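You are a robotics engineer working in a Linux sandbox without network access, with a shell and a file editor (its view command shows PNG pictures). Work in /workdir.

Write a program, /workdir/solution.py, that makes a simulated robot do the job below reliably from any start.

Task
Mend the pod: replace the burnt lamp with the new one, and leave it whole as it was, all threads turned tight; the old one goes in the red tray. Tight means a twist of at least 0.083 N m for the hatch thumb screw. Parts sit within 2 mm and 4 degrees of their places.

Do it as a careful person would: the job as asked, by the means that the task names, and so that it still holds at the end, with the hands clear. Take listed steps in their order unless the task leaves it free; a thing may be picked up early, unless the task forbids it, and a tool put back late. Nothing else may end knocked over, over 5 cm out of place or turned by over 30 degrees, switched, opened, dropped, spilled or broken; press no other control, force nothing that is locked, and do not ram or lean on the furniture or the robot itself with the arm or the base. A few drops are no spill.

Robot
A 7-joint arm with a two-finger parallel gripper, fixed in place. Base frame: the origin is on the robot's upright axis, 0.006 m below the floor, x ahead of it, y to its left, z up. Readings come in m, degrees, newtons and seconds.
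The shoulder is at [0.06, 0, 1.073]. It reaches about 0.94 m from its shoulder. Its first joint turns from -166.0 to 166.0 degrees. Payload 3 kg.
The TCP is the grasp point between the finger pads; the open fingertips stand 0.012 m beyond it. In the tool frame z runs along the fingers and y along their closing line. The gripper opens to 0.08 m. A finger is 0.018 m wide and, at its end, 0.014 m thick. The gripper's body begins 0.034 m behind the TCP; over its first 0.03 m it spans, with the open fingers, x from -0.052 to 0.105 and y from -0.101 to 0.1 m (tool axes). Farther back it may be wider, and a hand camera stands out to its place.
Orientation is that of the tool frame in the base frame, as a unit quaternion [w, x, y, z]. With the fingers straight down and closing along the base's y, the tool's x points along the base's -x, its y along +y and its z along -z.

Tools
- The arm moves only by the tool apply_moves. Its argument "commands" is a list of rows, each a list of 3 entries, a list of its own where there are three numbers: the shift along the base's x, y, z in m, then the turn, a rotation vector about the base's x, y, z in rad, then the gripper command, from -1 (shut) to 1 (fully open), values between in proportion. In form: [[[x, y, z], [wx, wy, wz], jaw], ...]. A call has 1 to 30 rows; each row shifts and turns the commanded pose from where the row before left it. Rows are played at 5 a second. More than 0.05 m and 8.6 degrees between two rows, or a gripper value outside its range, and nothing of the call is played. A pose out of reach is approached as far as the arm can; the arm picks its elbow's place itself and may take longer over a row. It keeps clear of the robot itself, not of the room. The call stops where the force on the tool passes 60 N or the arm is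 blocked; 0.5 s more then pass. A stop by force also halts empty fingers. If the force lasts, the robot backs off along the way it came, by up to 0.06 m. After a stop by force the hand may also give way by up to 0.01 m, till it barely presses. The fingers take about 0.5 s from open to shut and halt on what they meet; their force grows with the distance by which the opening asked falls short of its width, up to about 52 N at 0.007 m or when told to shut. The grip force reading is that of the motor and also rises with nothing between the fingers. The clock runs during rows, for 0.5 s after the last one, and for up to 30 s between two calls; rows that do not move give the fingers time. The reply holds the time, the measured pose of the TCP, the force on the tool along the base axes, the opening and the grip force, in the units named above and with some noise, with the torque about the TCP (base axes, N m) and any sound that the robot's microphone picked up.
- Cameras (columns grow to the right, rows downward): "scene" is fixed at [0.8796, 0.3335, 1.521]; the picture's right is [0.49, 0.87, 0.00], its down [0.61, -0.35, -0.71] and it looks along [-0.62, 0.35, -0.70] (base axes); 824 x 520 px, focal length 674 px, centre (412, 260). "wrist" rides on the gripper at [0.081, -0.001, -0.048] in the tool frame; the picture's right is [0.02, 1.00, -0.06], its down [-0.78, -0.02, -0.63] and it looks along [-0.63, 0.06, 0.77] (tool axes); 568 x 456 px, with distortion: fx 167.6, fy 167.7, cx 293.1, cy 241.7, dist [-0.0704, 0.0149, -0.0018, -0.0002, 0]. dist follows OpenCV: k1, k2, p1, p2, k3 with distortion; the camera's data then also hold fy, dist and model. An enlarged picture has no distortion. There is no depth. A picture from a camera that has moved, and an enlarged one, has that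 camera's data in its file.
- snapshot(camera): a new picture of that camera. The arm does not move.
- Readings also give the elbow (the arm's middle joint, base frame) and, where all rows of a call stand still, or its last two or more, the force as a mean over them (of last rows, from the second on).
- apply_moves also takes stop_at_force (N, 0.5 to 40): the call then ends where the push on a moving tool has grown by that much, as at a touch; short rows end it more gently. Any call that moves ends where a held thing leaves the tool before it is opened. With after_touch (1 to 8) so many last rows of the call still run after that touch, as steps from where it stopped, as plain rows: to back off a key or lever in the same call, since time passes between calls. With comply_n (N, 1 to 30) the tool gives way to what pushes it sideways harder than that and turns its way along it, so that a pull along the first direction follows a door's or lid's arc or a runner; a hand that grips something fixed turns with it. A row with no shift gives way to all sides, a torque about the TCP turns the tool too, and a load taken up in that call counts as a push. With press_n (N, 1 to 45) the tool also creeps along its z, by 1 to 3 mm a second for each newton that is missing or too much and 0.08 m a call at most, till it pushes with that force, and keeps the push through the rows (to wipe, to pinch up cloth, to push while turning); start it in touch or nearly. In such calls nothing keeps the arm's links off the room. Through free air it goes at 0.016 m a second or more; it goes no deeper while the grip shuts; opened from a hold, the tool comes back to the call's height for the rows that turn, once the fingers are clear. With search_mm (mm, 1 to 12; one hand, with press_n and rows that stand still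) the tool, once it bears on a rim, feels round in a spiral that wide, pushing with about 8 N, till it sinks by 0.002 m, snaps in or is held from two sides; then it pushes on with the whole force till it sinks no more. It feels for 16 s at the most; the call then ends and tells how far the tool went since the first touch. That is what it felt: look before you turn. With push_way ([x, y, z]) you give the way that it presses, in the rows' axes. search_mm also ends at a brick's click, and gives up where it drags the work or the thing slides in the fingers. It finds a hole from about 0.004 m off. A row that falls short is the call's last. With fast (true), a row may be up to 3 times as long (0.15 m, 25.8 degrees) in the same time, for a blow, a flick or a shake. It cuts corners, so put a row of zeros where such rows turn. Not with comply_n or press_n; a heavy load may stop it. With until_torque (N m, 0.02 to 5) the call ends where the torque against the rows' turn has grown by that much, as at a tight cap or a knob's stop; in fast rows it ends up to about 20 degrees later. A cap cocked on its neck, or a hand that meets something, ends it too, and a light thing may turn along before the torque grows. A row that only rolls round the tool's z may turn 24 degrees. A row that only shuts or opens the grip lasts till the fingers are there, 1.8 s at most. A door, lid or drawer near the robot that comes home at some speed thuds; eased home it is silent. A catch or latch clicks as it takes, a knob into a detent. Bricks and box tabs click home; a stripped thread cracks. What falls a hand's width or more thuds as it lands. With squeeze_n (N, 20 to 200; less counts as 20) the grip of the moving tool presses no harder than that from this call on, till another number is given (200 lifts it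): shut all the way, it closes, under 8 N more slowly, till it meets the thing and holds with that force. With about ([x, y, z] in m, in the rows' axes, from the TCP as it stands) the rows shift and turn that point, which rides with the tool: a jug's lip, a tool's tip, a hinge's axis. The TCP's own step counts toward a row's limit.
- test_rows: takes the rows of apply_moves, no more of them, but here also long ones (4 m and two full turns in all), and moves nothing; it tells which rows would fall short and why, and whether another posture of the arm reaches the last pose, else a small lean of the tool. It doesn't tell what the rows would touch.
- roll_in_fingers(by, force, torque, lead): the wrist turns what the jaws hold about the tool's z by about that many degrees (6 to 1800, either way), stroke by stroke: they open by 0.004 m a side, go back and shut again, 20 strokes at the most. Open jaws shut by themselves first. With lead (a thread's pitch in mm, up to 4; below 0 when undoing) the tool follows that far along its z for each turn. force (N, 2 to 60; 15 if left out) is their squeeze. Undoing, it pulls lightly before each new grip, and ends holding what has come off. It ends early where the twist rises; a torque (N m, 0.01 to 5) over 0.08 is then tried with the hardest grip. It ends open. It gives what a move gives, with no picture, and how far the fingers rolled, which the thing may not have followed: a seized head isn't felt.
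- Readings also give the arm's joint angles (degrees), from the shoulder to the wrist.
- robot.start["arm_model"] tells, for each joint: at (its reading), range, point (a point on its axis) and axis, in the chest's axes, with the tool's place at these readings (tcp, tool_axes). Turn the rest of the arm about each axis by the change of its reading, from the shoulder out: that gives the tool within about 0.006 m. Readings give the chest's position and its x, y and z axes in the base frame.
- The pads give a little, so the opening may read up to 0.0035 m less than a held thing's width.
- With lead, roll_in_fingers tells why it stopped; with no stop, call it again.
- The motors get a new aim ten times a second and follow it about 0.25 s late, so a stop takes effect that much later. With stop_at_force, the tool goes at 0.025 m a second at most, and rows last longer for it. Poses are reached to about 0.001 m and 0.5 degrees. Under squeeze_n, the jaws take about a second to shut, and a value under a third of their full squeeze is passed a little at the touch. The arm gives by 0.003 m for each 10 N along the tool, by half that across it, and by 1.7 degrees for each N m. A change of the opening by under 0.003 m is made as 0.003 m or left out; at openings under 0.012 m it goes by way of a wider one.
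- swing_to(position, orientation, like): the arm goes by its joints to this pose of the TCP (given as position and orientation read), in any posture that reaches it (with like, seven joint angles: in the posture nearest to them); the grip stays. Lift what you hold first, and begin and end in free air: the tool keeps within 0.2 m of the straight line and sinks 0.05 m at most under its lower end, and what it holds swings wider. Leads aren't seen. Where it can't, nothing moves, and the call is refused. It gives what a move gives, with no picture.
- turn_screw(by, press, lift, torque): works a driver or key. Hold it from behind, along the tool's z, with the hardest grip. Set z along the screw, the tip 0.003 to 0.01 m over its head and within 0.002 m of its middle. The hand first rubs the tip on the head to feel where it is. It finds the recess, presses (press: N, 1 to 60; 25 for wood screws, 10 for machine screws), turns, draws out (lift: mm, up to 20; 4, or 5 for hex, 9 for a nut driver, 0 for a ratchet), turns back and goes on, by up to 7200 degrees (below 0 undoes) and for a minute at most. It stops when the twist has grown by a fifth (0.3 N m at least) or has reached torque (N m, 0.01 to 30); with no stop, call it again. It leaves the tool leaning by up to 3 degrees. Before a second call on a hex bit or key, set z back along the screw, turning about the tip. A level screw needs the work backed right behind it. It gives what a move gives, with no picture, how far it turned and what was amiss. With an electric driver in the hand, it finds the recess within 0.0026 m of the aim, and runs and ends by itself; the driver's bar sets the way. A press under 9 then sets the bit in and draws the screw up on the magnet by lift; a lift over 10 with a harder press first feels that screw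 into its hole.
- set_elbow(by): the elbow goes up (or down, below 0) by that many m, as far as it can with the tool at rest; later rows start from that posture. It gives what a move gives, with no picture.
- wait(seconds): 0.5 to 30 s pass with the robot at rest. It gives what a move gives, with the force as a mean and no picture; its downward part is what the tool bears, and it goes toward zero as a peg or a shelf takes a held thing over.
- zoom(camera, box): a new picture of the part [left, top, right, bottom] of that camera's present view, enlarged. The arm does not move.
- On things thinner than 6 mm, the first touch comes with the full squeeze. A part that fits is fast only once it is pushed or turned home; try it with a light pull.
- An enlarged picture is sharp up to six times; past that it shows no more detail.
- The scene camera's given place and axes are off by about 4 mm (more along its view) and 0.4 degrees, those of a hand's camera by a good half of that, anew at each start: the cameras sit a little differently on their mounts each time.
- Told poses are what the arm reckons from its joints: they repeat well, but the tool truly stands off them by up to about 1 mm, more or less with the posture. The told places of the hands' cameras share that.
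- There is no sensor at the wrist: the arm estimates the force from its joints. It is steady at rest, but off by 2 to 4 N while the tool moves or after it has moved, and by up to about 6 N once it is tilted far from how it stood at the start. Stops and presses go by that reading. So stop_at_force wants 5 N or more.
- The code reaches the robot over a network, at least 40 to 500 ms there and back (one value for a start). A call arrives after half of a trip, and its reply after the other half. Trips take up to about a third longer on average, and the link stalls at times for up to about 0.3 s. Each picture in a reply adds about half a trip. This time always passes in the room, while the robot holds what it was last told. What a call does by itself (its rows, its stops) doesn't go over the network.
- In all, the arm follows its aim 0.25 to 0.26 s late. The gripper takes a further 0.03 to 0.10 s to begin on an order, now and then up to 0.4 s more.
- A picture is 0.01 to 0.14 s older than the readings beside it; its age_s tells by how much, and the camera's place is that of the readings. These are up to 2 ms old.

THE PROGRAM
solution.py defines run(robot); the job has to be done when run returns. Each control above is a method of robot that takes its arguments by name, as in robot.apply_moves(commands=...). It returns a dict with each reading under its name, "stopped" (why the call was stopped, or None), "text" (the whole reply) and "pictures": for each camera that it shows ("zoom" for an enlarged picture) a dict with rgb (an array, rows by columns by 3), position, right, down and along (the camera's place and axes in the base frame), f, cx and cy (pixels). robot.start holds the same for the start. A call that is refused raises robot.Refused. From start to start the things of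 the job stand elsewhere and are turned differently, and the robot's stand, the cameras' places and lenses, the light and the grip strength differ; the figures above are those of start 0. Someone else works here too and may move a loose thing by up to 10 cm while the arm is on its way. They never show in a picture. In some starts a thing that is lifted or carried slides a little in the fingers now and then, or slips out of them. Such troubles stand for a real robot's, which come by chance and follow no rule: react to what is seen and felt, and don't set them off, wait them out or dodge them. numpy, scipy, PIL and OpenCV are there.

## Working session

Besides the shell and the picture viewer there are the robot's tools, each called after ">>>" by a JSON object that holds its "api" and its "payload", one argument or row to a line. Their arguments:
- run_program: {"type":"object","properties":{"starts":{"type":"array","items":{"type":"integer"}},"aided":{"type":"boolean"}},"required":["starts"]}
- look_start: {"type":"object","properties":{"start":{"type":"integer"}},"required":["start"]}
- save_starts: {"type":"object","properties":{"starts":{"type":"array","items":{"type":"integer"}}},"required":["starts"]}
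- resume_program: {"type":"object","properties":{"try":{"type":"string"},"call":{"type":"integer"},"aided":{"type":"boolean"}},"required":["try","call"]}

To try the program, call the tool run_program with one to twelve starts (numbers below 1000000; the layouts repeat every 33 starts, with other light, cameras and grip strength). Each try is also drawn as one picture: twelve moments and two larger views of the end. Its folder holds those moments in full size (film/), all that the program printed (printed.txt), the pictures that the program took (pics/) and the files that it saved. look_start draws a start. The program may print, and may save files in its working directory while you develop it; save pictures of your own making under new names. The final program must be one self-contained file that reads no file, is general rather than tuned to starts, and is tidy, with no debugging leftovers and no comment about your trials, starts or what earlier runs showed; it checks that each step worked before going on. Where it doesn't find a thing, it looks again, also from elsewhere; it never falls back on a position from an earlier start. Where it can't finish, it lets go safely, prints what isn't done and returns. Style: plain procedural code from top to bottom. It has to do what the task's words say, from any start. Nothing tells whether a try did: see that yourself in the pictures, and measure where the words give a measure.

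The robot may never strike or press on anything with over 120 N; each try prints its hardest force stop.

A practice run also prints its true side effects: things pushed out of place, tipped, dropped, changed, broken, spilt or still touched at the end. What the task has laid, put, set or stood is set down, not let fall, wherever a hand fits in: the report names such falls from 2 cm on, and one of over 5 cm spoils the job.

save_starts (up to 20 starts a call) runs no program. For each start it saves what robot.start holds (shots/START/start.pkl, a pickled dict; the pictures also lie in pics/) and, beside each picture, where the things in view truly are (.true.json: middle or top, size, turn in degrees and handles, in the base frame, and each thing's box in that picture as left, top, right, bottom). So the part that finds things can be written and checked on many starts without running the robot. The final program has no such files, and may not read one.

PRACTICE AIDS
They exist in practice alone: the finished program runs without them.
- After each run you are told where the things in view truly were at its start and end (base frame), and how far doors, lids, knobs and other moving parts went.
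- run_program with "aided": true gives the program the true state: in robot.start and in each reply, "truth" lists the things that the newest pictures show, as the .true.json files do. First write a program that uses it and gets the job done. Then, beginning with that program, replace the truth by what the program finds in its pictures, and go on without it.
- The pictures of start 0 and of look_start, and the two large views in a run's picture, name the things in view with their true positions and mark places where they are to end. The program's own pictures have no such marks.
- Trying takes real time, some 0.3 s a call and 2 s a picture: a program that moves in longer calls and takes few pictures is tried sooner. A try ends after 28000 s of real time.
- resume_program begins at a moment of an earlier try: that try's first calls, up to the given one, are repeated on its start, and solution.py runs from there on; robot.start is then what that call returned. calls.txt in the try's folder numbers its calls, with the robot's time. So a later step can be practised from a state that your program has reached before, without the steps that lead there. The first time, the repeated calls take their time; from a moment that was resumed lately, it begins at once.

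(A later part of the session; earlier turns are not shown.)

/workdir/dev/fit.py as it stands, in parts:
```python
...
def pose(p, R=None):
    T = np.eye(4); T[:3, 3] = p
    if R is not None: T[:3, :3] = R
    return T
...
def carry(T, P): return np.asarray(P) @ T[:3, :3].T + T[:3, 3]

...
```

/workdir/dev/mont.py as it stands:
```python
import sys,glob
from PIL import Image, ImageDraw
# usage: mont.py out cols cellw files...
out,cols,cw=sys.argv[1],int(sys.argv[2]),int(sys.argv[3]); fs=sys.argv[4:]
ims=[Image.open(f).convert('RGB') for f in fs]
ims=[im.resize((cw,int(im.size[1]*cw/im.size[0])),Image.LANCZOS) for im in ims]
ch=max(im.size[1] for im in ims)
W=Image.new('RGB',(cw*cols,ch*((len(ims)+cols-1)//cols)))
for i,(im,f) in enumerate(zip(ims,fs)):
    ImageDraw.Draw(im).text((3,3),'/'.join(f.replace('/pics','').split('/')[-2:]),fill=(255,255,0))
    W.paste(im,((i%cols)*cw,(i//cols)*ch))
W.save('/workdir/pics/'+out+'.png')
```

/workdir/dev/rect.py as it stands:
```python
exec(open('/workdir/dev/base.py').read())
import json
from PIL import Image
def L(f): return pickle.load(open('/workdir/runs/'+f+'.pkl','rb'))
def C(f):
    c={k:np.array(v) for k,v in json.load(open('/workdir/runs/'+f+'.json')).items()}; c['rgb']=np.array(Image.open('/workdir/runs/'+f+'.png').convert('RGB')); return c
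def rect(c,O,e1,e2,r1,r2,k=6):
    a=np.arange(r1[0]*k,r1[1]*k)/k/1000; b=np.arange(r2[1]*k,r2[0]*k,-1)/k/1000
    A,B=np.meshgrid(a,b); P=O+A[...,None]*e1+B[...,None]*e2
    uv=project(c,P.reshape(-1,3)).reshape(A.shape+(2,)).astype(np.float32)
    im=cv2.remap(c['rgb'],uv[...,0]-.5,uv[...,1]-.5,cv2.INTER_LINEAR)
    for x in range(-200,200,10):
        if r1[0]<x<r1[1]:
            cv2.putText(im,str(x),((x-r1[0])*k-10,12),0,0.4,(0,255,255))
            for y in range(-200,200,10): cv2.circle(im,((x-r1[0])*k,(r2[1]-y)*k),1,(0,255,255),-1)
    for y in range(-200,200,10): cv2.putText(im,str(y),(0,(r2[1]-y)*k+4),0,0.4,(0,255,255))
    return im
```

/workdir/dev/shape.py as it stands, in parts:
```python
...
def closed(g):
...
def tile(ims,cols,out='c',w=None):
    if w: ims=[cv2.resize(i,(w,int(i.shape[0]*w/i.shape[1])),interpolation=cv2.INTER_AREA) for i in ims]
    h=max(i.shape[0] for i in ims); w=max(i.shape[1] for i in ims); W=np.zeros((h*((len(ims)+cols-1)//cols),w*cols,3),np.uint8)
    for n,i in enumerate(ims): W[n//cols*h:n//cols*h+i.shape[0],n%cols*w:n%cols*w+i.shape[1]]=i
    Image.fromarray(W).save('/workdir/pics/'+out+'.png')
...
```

View /workdir/pics/a.png

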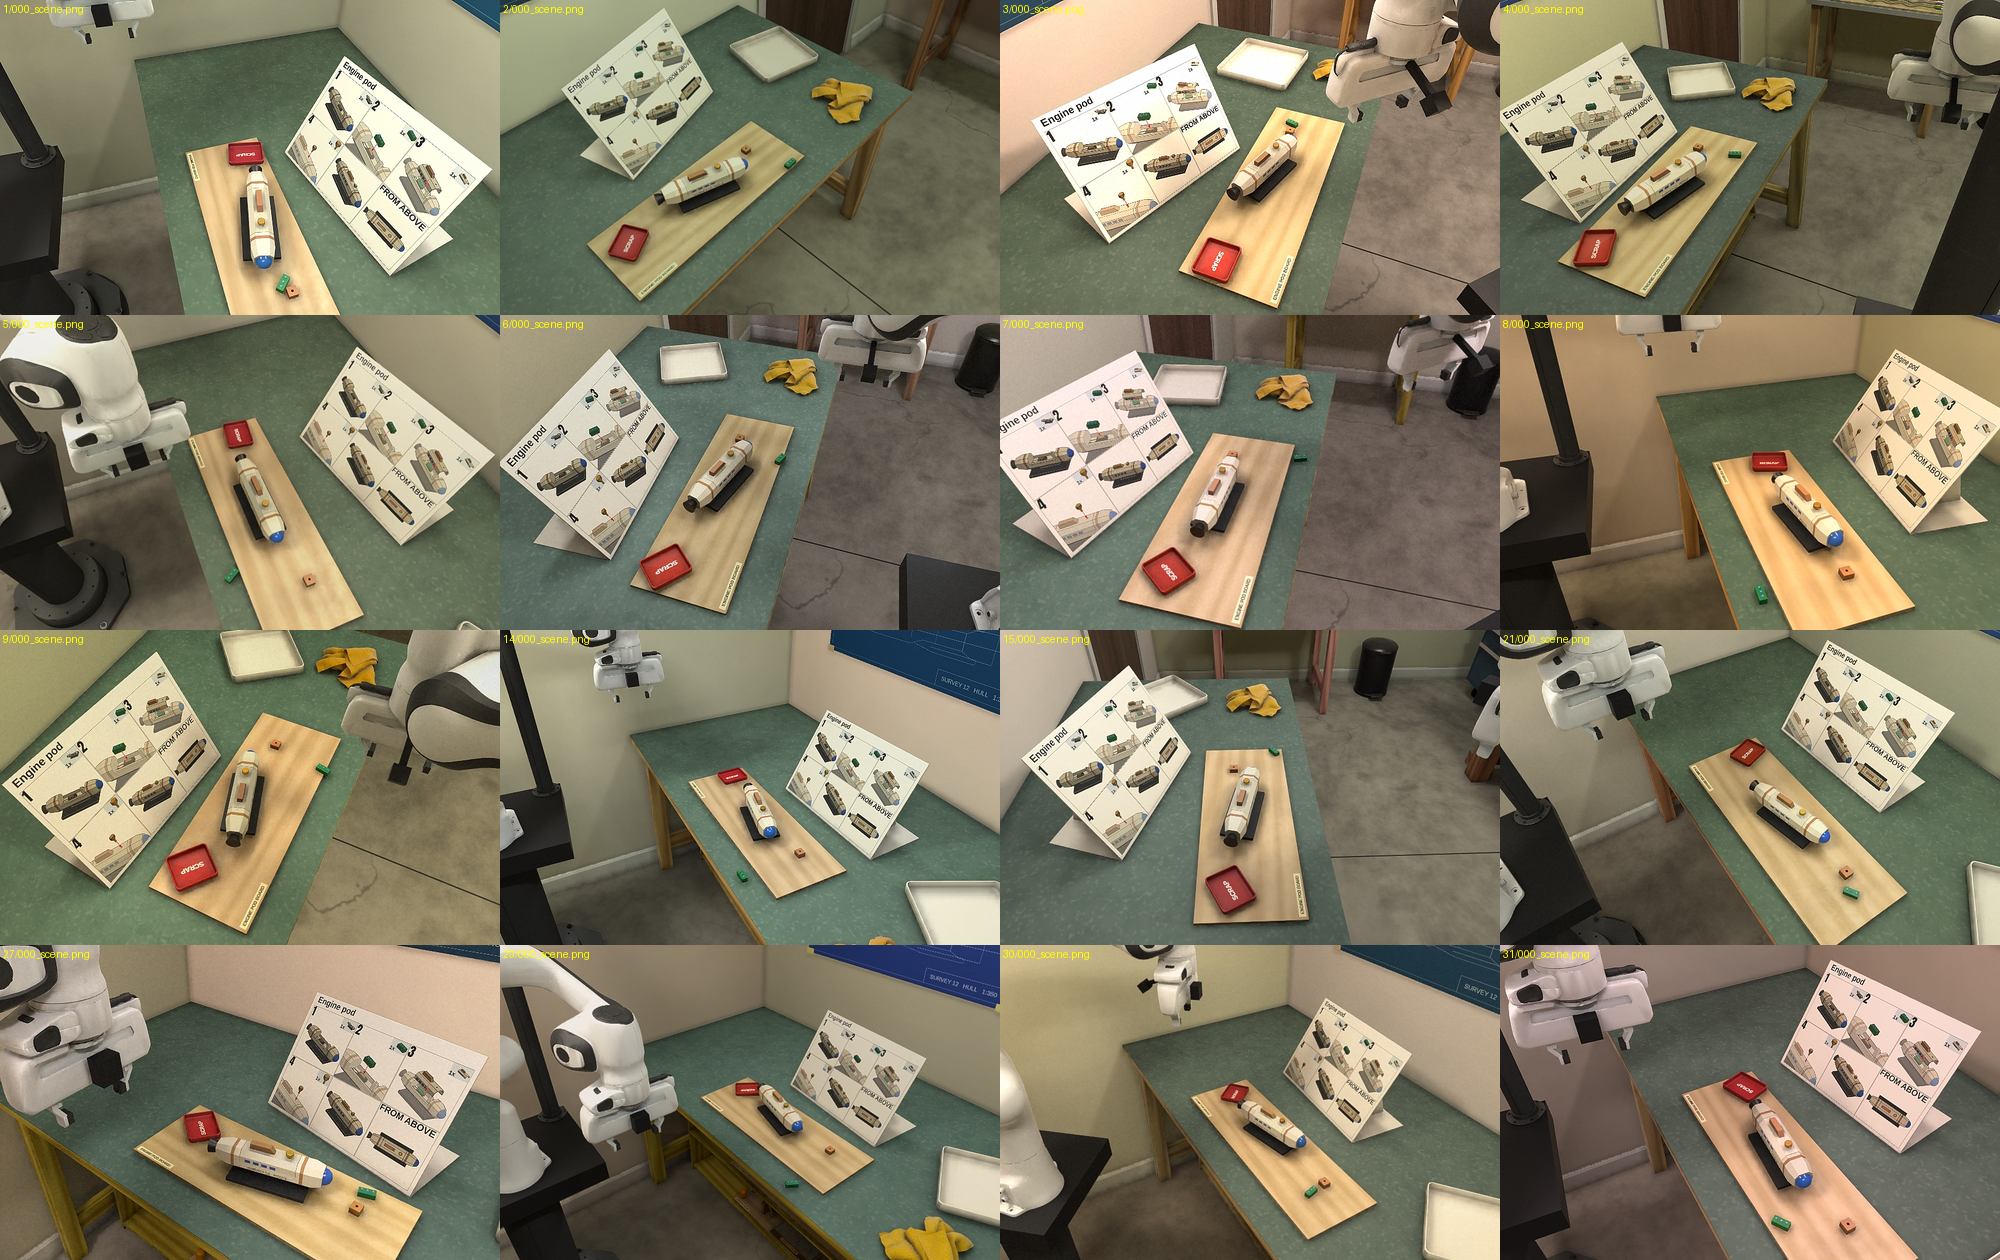

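View /workdir/pics/b.png

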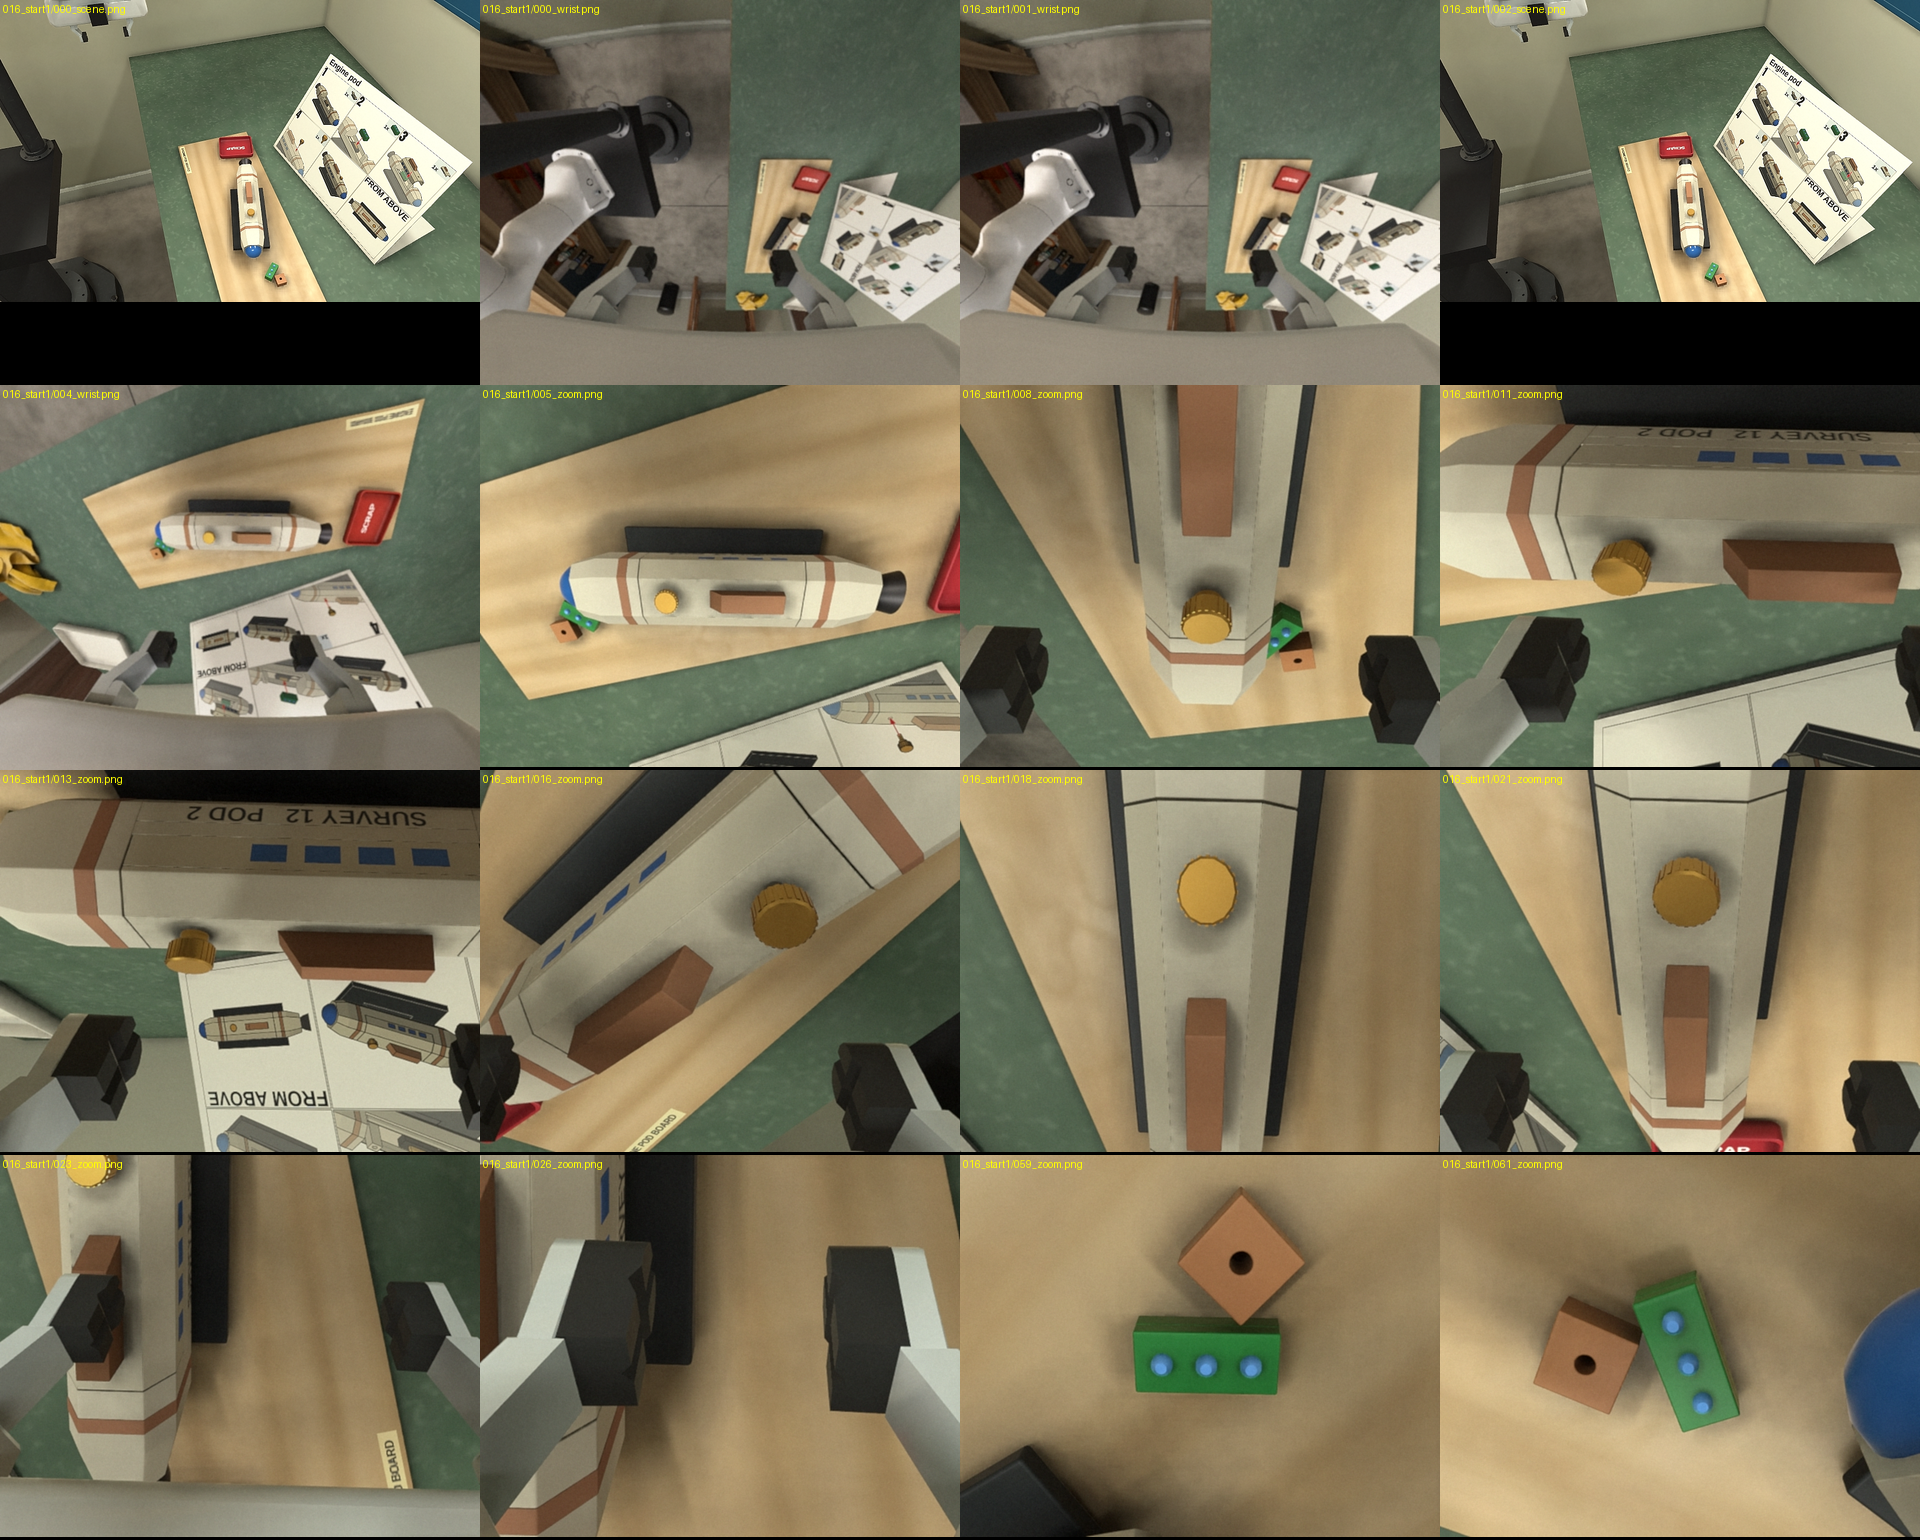

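```bash
cd /workdir; ls runs/009_start0/pics runs/010_start0/pics runs/014_start0/pics runs/015_start0/pics | grep png | tr '\n' ' '; python dev/mont.py b 4 480 runs/009_start0/pics/{056,065,067,068}_zoom.png runs/010_start0/pics/078_zoom.png runs/014_start0/pics/{105,107,109,120,127}_zoom.png $(ls runs/015_start0/pics/1[4-9]*_zoom.png)
```

```text
021_wrist.png 022_scene.png 025_zoom.png 040_zoom.png 048_zoom.png 056_zoom.png 057_zoom.png 065_zoom.png 067_zoom.png 068_zoom.png 070_zoom.png 071_wrist.png 072_scene.png 078_zoom.png 087_zoom.png 098_zoom.png 100_zoom.png 102_zoom.png 105_zoom.png 112_zoom.png 094_wrist.png 095_scene.png 105_zoom.png 107_zoom.png 109_zoom.png 120_zoom.png 127_zoom.png 129_wrist.png 130_scene.png 141_zoom.png 145_zoom.png 150_zoom.png 154_zoom.png 158_zoom.png 
```

View /workdir/pics/b.png

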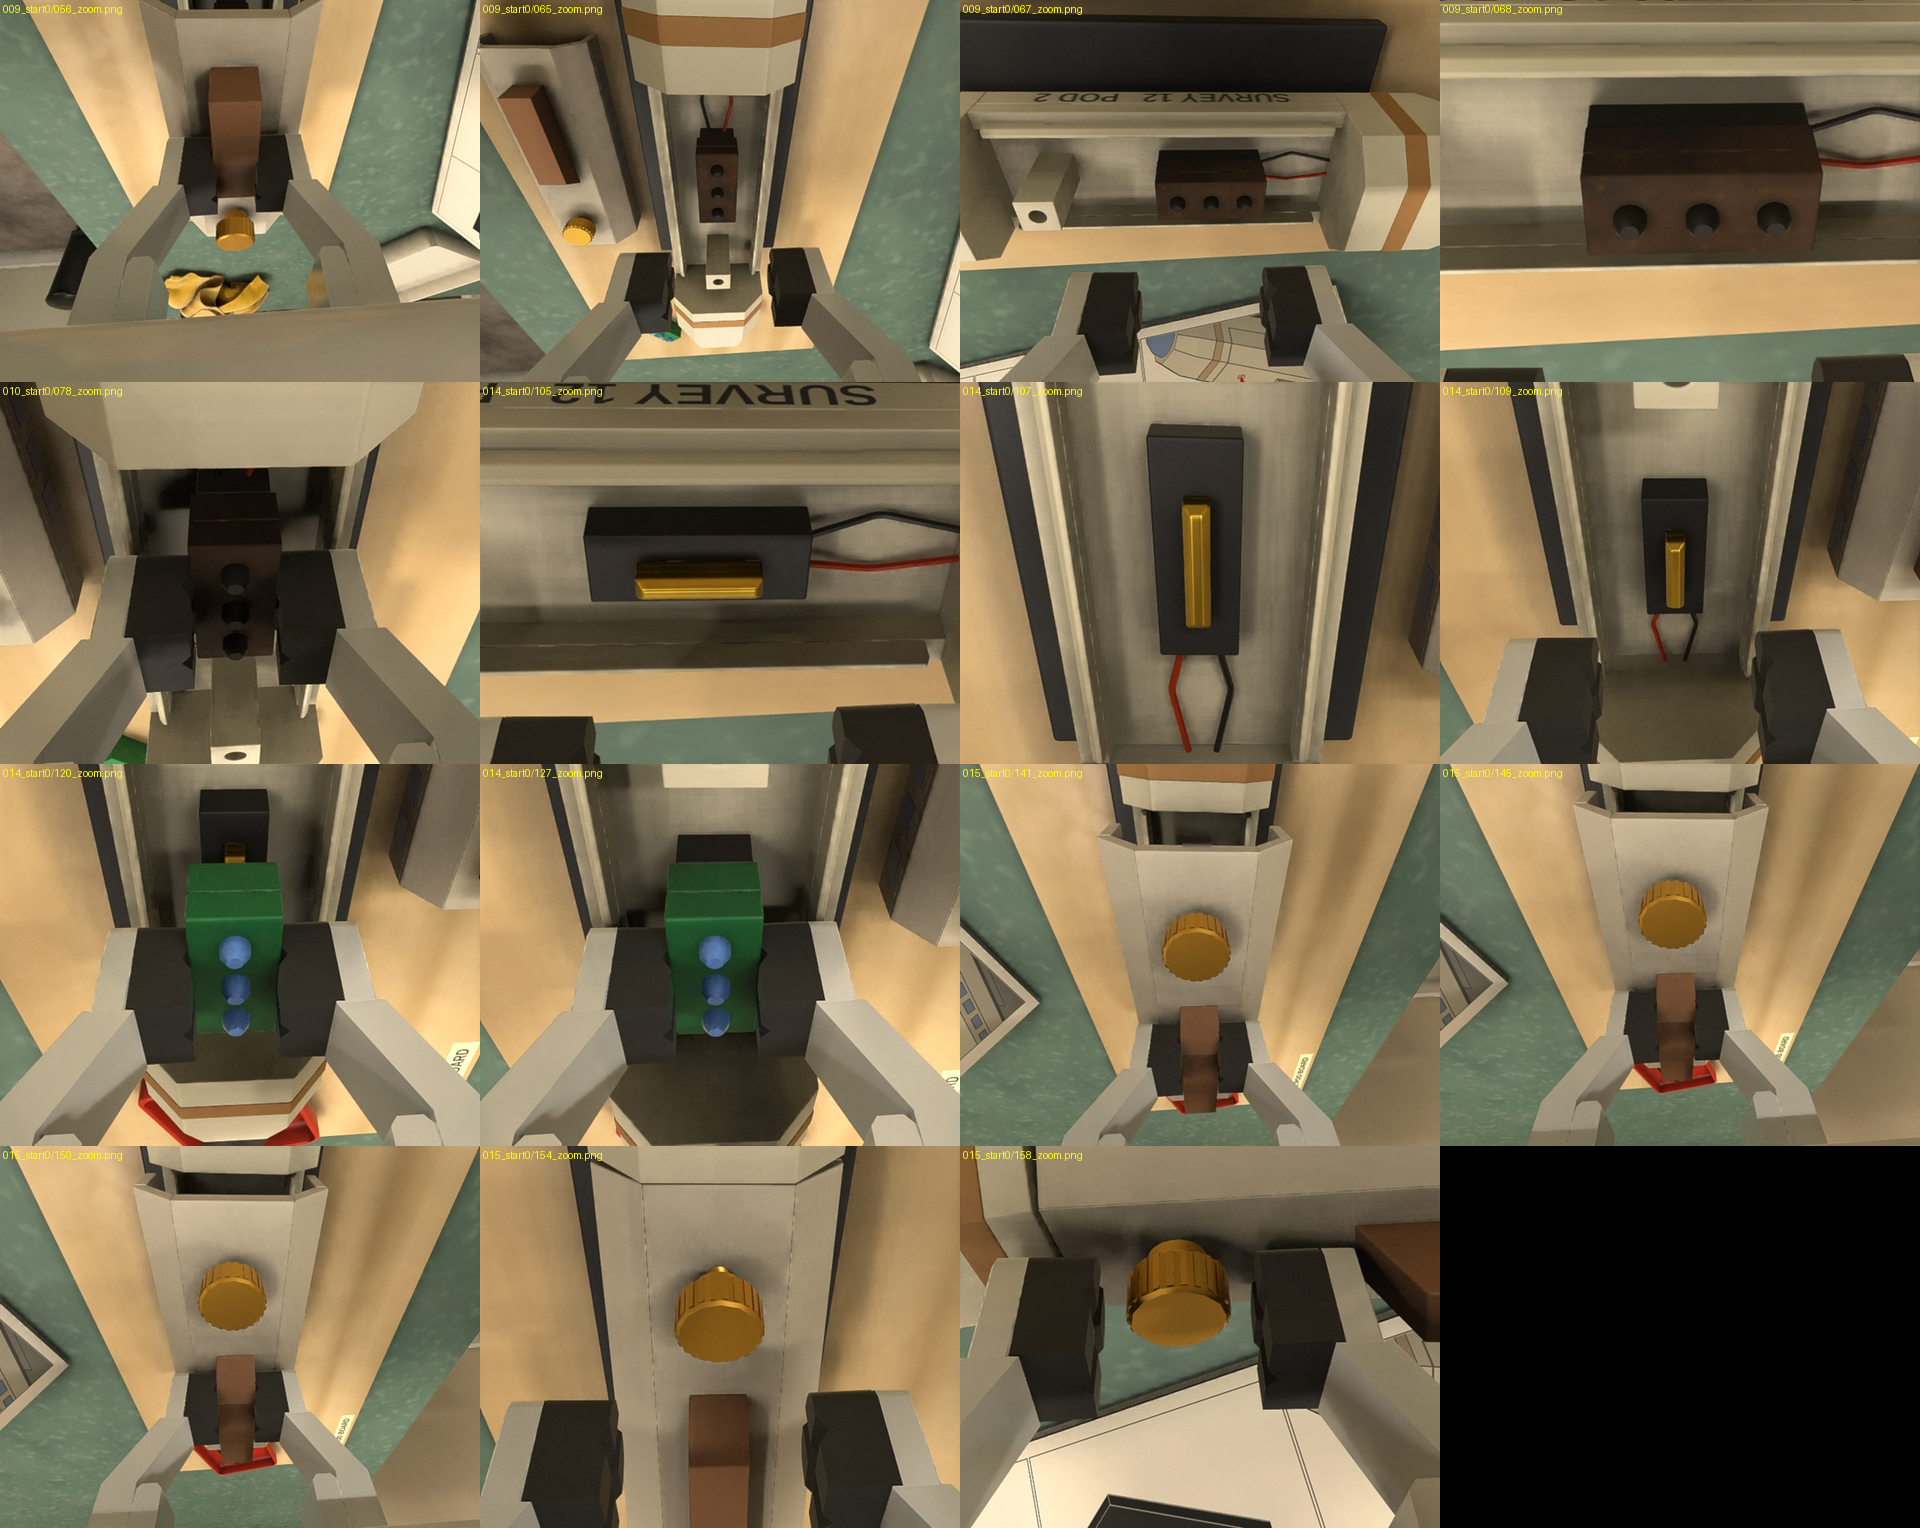

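```bash
cd /workdir; cat > /tmp/a.py <<'E'
import pickle,glob,numpy as np,json
np.set_printoptions(precision=4,suppress=True,linewidth=200)
s=pickle.load(open('shots/0/start.pkl','rb'))
print(s.keys()); print(s['arm_model'])
for k,c in s['pictures'].items(): print(k,{a:b for a,b in c.items() if a!='rgb'})
for n in (0,1,2,3,5,9,27,29,1000,50000):
    s=pickle.load(open(f'shots/{n}/start.pkl','rb')); am=s['arm_model']
    print(n,s['position'],s['orientation'],s['chest position'],s['joint angles'],s['pictures']['wrist']['dist'],s['pictures']['scene']['position'], 'dist' in s['pictures']['scene'])
for k in ('over','overz'):
    c=pickle.load(open(f'runs/016_start1/{k}.pkl','rb')); print({a:b for a,b in c.items() if a not in('rgb','truth')})
E
python /tmp/a.py; cat runs/015_start0/printed.txt | tail -30 | cut -c1-250; python dev/mont.py b 3 640 runs/016_start{0,2,3,9,14,15}/pics/005_zoom.png
```

```text
dict_keys(['stopped', 'text', 'time', 'position', 'orientation', 'ft_force', 'torque', 'width', 'grip_force', 'joint angles', 'elbow', 'chest position', 'chest axes', 'pictures', 'arm_model'])
{'at': [76.12, -33.3, 7.3, 150.58, 4.55, 62.5, 80.25], 'range': [[-164.0, 164.0], [-99.0, 99.0], [-164.0, 164.0], [6.0, 174.0], [-164.0, 164.0], [-33.0, 179.0], [-209.0, 119.0]], 'point': [[0.06, 0.0, 0.0], [0.06, 0.0, 0.0], [0.0184, -0.1684, 0.2641], [0.0246, -0.0995, 0.309], [0.083, 0.2747, 0.2052], [0.083, 0.2747, 0.2052], [0.098, 0.3616, 0.0983]], 'axis': [[0.0, 0.0, 1.0], [-0.9708, 0.2398, 0.0], [-0.1317, -0.533, 0.8358], [-0.9884, 0.1348, -0.0698], [0.1518, 0.8746, -0.4605], [-0.9852, 0.1713, 0.0007], [-0.0005, 0.0014, -1.0]], 'slides': [False, False, False, False, False, False, False], 'tcp': [0.098, 0.3617, -0.0017], 'tool_axes': [[-1.0, 0.002, 0.0005], [0.002, 1.0, 0.0014], [-0.0005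, 0.0014, -1.0]]}
scene {'position': array([0.8796, 0.3335, 1.521 ]), 'right': array([0.492 , 0.8706, 0.    ]), 'down': array([ 0.6134, -0.3466, -0.7097]), 'along': array([-0.6178,  0.3492, -0.7045]), 'f': 674.1, 'cx': 412.0, 'cy': 260.0, 'age_s': 0.088}
wrist {'position': array([0.0172, 0.3598, 1.1198]), 'right': array([-0.0195,  0.9977,  0.0649]), 'down': array([ 0.7768, -0.0258,  0.6293]), 'along': array([ 0.6295,  0.0627, -0.7745]), 'f': 167.6, 'cx': 293.1, 'cy': 241.7, 'fy': 167.7, 'dist': array([-0.0704,  0.0149, -0.0018, -0.0002,  0.    ]), 'model': 'radial', 'age_s': 0.093}
0 [0.0979, 0.3618, 1.0713] [0.0, 0.001, 1.0, 0.001] [0.0001, -0.0001, 1.0731] [76.1, -33.3, 7.3, 150.6, 4.6, 62.5, 80.2] [-0.0704  0.0149 -0.0018 -0.0002  0.    ] [0.8796 0.3335 1.521 ] False
1 [-0.1131, 0.4451, 1.0957] [0.0, 0.0, 1.0, 0.0] [0.0001, 0.0, 1.0729] [81.7, -14.8, 27.7, 129.3, 7.6, 64.1, 105.2] [-0.0777  0.0083 -0.0009  0.0005  0.    ] [0.7168 0.5258 1.5261] False
2 [0.0998, 0.3686, 1.0545] [0.0, 0.0, 1.0, 0.0] [-0.0001, -0.0001, 1.0731] [75.8, -30.8, 7.6, 151.2, 4.5, 59.4, 80.1] [-0.1063  0.0189 -0.0004 -0.0001  0.    ] [0.0049 0.3111 1.6915] False
3 [0.3615, 0.381, 1.099] [0.0, 0.0, 1.0, 0.0] [0.0001, 0.0001, 1.073] [51.6, -11.8, 0.0, 127.7, 0.0, 64.1, 51.6] [-0.0897  0.0227  0.0004 -0.0019  0.    ] [-0.0204  0.7801  1.4685] False
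5 [0.3162, 0.4529, 1.0716] [0.001, -0.002, 1.0, 0.0] [-0.0002, -0.0, 1.073] [58.9, -4.6, 1.6, 123.9, 0.1, 60.7, 60.3] [-0.0818  0.0062  0.0001  0.0009  0.    ] [0.789  0.4658 1.6302] False
9 [0.3529, 0.4343, 1.0696] [0.0, 0.0, 1.0, -0.001] [-0.0, 0.0001, 1.0728] [55.7, -3.8, 0.3, 123.3, 0.0, 60.6, 56.0] [-0.1021  0.0281 -0.0004  0.0014  0.    ] [-0.1506  0.4848  1.6136] False
27 [0.0878, 0.4221, 1.0458] [0.0, -0.001, 1.0, 0.001] [0.0001, 0.0001, 1.0731] [73.2, -20.4, 12.6, 143.8, 5.2, 56.2, 82.0] [-0.0792  0.046  -0.0025  0.0001  0.    ] [0.5375 0.1367 1.386 ] False
29 [0.4306, 0.2245, 1.005] [0.001, -0.001, 1.0, 0.0] [-0.0002, 0.0, 1.073] [30.9, -14.6, 0.4, 145.3, 0.1, 49.3, 31.1] [-0.1057  0.0411 -0.0014  0.      0.    ] [ 1.1447 -0.0255  1.5932] False
1000 [0.0693, 0.3797, 1.0208] [-0.001, 0.001, 1.0, 0.0] [-0.0001, -0.0, 1.073] [72.9, -27.0, 15.7, 152.9, 8.9, 53.5, 81.7] [-0.1068  0.037   0.0007 -0.0001  0.    ] [0.9218 0.0595 1.3485] False
50000 [0.2789, 0.4257, 1.072] [0.0, 0.0, 1.0, 0.0] [0.0001, -0.0001, 1.0728] [62.5, -11.8, 0.3, 131.7, 0.1, 60.0, 62.8] [-0.0369  0.0165 -0.0005 -0.0011  0.    ] [0.9443 0.5161 1.4918] False
{'position': array([0.2073, 0.6283, 1.0301]), 'right': array([-0.9808,  0.1942, -0.0155]), 'down': array([0.1573, 0.8363, 0.5253]), 'along': array([ 0.1149,  0.5128, -0.8508]), 'f': 178.3, 'cx': 282.3, 'cy': 227.6, 'fy': 178.4, 'dist': array([-0.0777,  0.0083, -0.0009,  0.0005,  0.    ]), 'model': 'radial', 'age_s': 0.034, 'tcp': array([0.2313, 0.7152, 0.9774]), 'R': array([[-0.211 , -0.9775, -0.0028],
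       [-0.9775,  0.211 ,  0.0003],
       [ 0.0003,  0.0028, -1.    ]]), 'width': 0.0799, 'joints': [64.2, 40.3, 17.4, 74.9, -12.0, 66.5, 4.7]}
{'position': array([0.2072, 0.6283, 1.0301]), 'right': array([-0.9808,  0.1943, -0.0154]), 'down': array([0.1574, 0.8363, 0.5253]), 'along': array([ 0.1149,  0.5127, -0.8508]), 'f': 336.6, 'cx': 287.2, 'cy': 346.0, 'age_s': 0.027, 'tcp': array([0.2313, 0.7152, 0.9774]), 'R': array([[-0.211 , -0.9775, -0.0028],
       [-0.9775,  0.211 ,  0.0003],
       [ 0.0003,  0.0028, -1.    ]]), 'width': 0.0799, 'joints': [64.2, 40.3, 17.4, 74.9, -12.0, 66.5, 4.7]}
## 0.016 p [0.3168, 0.6774, 0.8569] F [-1.1, -1.1, 2.1] w 0.0113
    TRUE pod hatch [[0.32, 0.678, 0.837], -5.0, 0, [0.818, 0.856]]
    TRUE hatch thumb screw [[0.357, 0.675, 0.843], 107.0, 0, [0.832, 0.855]]
      ["stopped in row 5: the force on the tool changed by as much as was asked; the commanded pose now lies on the row's line, as far along as the tool got"]
## 0.012 p [0.3168, 0.6774, 0.8565] F [-0.9, -0.8, 0.5] w 0.0113
    TRUE pod hatch [[0.32, 0.678, 0.837], -5.0, 1, [0.818, 0.856]]
    TRUE hatch thumb screw [[0.357, 0.675, 0.843], 107.0, 1, [0.831, 0.854]]
      ["stopped in row 4: the force on the tool changed by as much as was asked; the commanded pose now lies on the row's line, as far along as the tool got"]
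## 0.008 p [0.3168, 0.6774, 0.857] F [-1.8, -0.8, 0.3] w 0.0113
    TRUE pod hatch [[0.32, 0.678, 0.837], -4.0, 0, [0.819, 0.856]]
    TRUE hatch thumb screw [[0.357, 0.675, 0.843], 107.0, 0, [0.832, 0.855]]
      ["stopped in row 4: the force on the tool changed by as much as was asked; the commanded pose now lies on the row's line, as far along as the tool got"]
## 0.004 p [0.3169, 0.6775, 0.857] F [-1.5, -2.2, 1.2] w 0.0113
    TRUE pod hatch [[0.32, 0.678, 0.837], -4.0, 0, [0.819, 0.856]]
    TRUE hatch thumb screw [[0.357, 0.675, 0.843], 107.0, 0, [0.832, 0.855]]
      ["stopped in row 4: the force on the tool changed by as much as was asked; the commanded pose now lies on the row's line, as far along as the tool got"]
## -0.003 p [0.3169, 0.6773, 0.8568] F [-0.8, -1.7, -0.9] w 0.0113
    TRUE pod hatch [[0.32, 0.677, 0.837], -5.0, 0, [0.818, 0.856]]
    TRUE hatch thumb screw [[0.357, 0.675, 0.843], 107.0, 0, [0.832, 0.855]]
## open p [0.3169, 0.6773, 0.8569] F [-0.7, -1.0, -1.1] w 0.0283
    TRUE pod hatch [[0.322, 0.677, 0.829], -5.0, 9, [0.802, 0.856]]
    TRUE hatch thumb screw [[0.359, 0.674, 0.832], 109.0, 0, [0.82, 0.843]]
    TRUE engine pod [[0.317, 0.677, 0.79], -5.0, 0, [0.754, 0.827]]
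## at screw p [0.3587, 0.6745, 0.8451] F [-0.1, 0.3, -0.6] w 0.0283
      ['fingers rolled: 996.0', 'strokes: 8', 'stopped: the twist at the wrist rose to the torque asked for']
## roll p [0.3602, 0.6719, 0.8466] F [-0.4, -0.4, 0.1] w 0.0238
    TRUE hatch thumb screw [[0.359, 0.673, 0.83], 157.0, 0, [0.818, 0.841]]
    TRUE pod hatch [[0.321, 0.677, 0.829], -6.0, 9, [0.801, 0.856]]
    TRUE engine pod [[0.317, 0.677, 0.79], -6.0, 0, [0.754, 0.827]]
390.3Traceback (most recent call last):
  File "/workdir/dev/mont.py", line 5, in <module>
    ims=[Image.open(f).convert('RGB') for f in fs]
         ~~~~~~~~~~^^^
    fp = builtins.open(filename, "rb")
FileNotFoundError: [Errno 2] No such file or directory: 'runs/016_start2/pics/005_zoom.png'
```

```bash
cd /workdir; cat > /tmp/b.py <<'E'
exec(open('/workdir/dev/shape.py').read())
G,S=pickle.load(open('/workdir/dev/closed.pkl','rb'))
ims=[]
for s in S[:2]:
    c=L(f"016_start{s['n']}/overz"); T=pose(c['position'],np.c_[c['right'],c['down'],c['along']])@s['mount']
    c.update(position=T[:3,3],right=T[:3,0],down=T[:3,1],along=T[:3,2])
    P=s['T']; k=s['size']
    ims.append(rect(c,carry(P,[0,0,-0.024*k]),P[:3,0]*k,P[:3,1]*k,(-150,150),(-45,45),5))
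tile(ims,1)
for s in S: print(s['n'],s['size'],np.round(s['mount'][:3,3]*1e3,1),np.round(np.degrees(Rot.from_matrix(s['mount'][:3,:3]).as_rotvec()),2))
E
python /tmp/b.py
```

```text
0 0.9923569563894361 [ 1.1 -0.1  0.7] [-0.08  0.09 -0.44]
1 1.0301848317662456 [-1.1  0.2  0.6] [ 0.23 -0.18  0.24]
2 1.0057061425655103 [-0.3 -1.9 -5.1] [-0.01 -0.13 -0.24]
3 0.9911293184410173 [ 2.5 -0.7  0.9] [ 0.29 -0.13  0.  ]
5 1.0358666333441202 [ 1.6 -4.4 -2. ] [-0.26 -0.28  0.36]
9 0.9884963225434025 [ 0.9 -1.5  3.7] [ 0.06 -0.21 -0.23]
14 1.0101226725093928 [-2.3 -1.2 -3.1] [ 0.12  0.17 -0.07]
15 1.0088840848025857 [-0.1  1.   1.5] [-0.12  0.14 -0.26]
```

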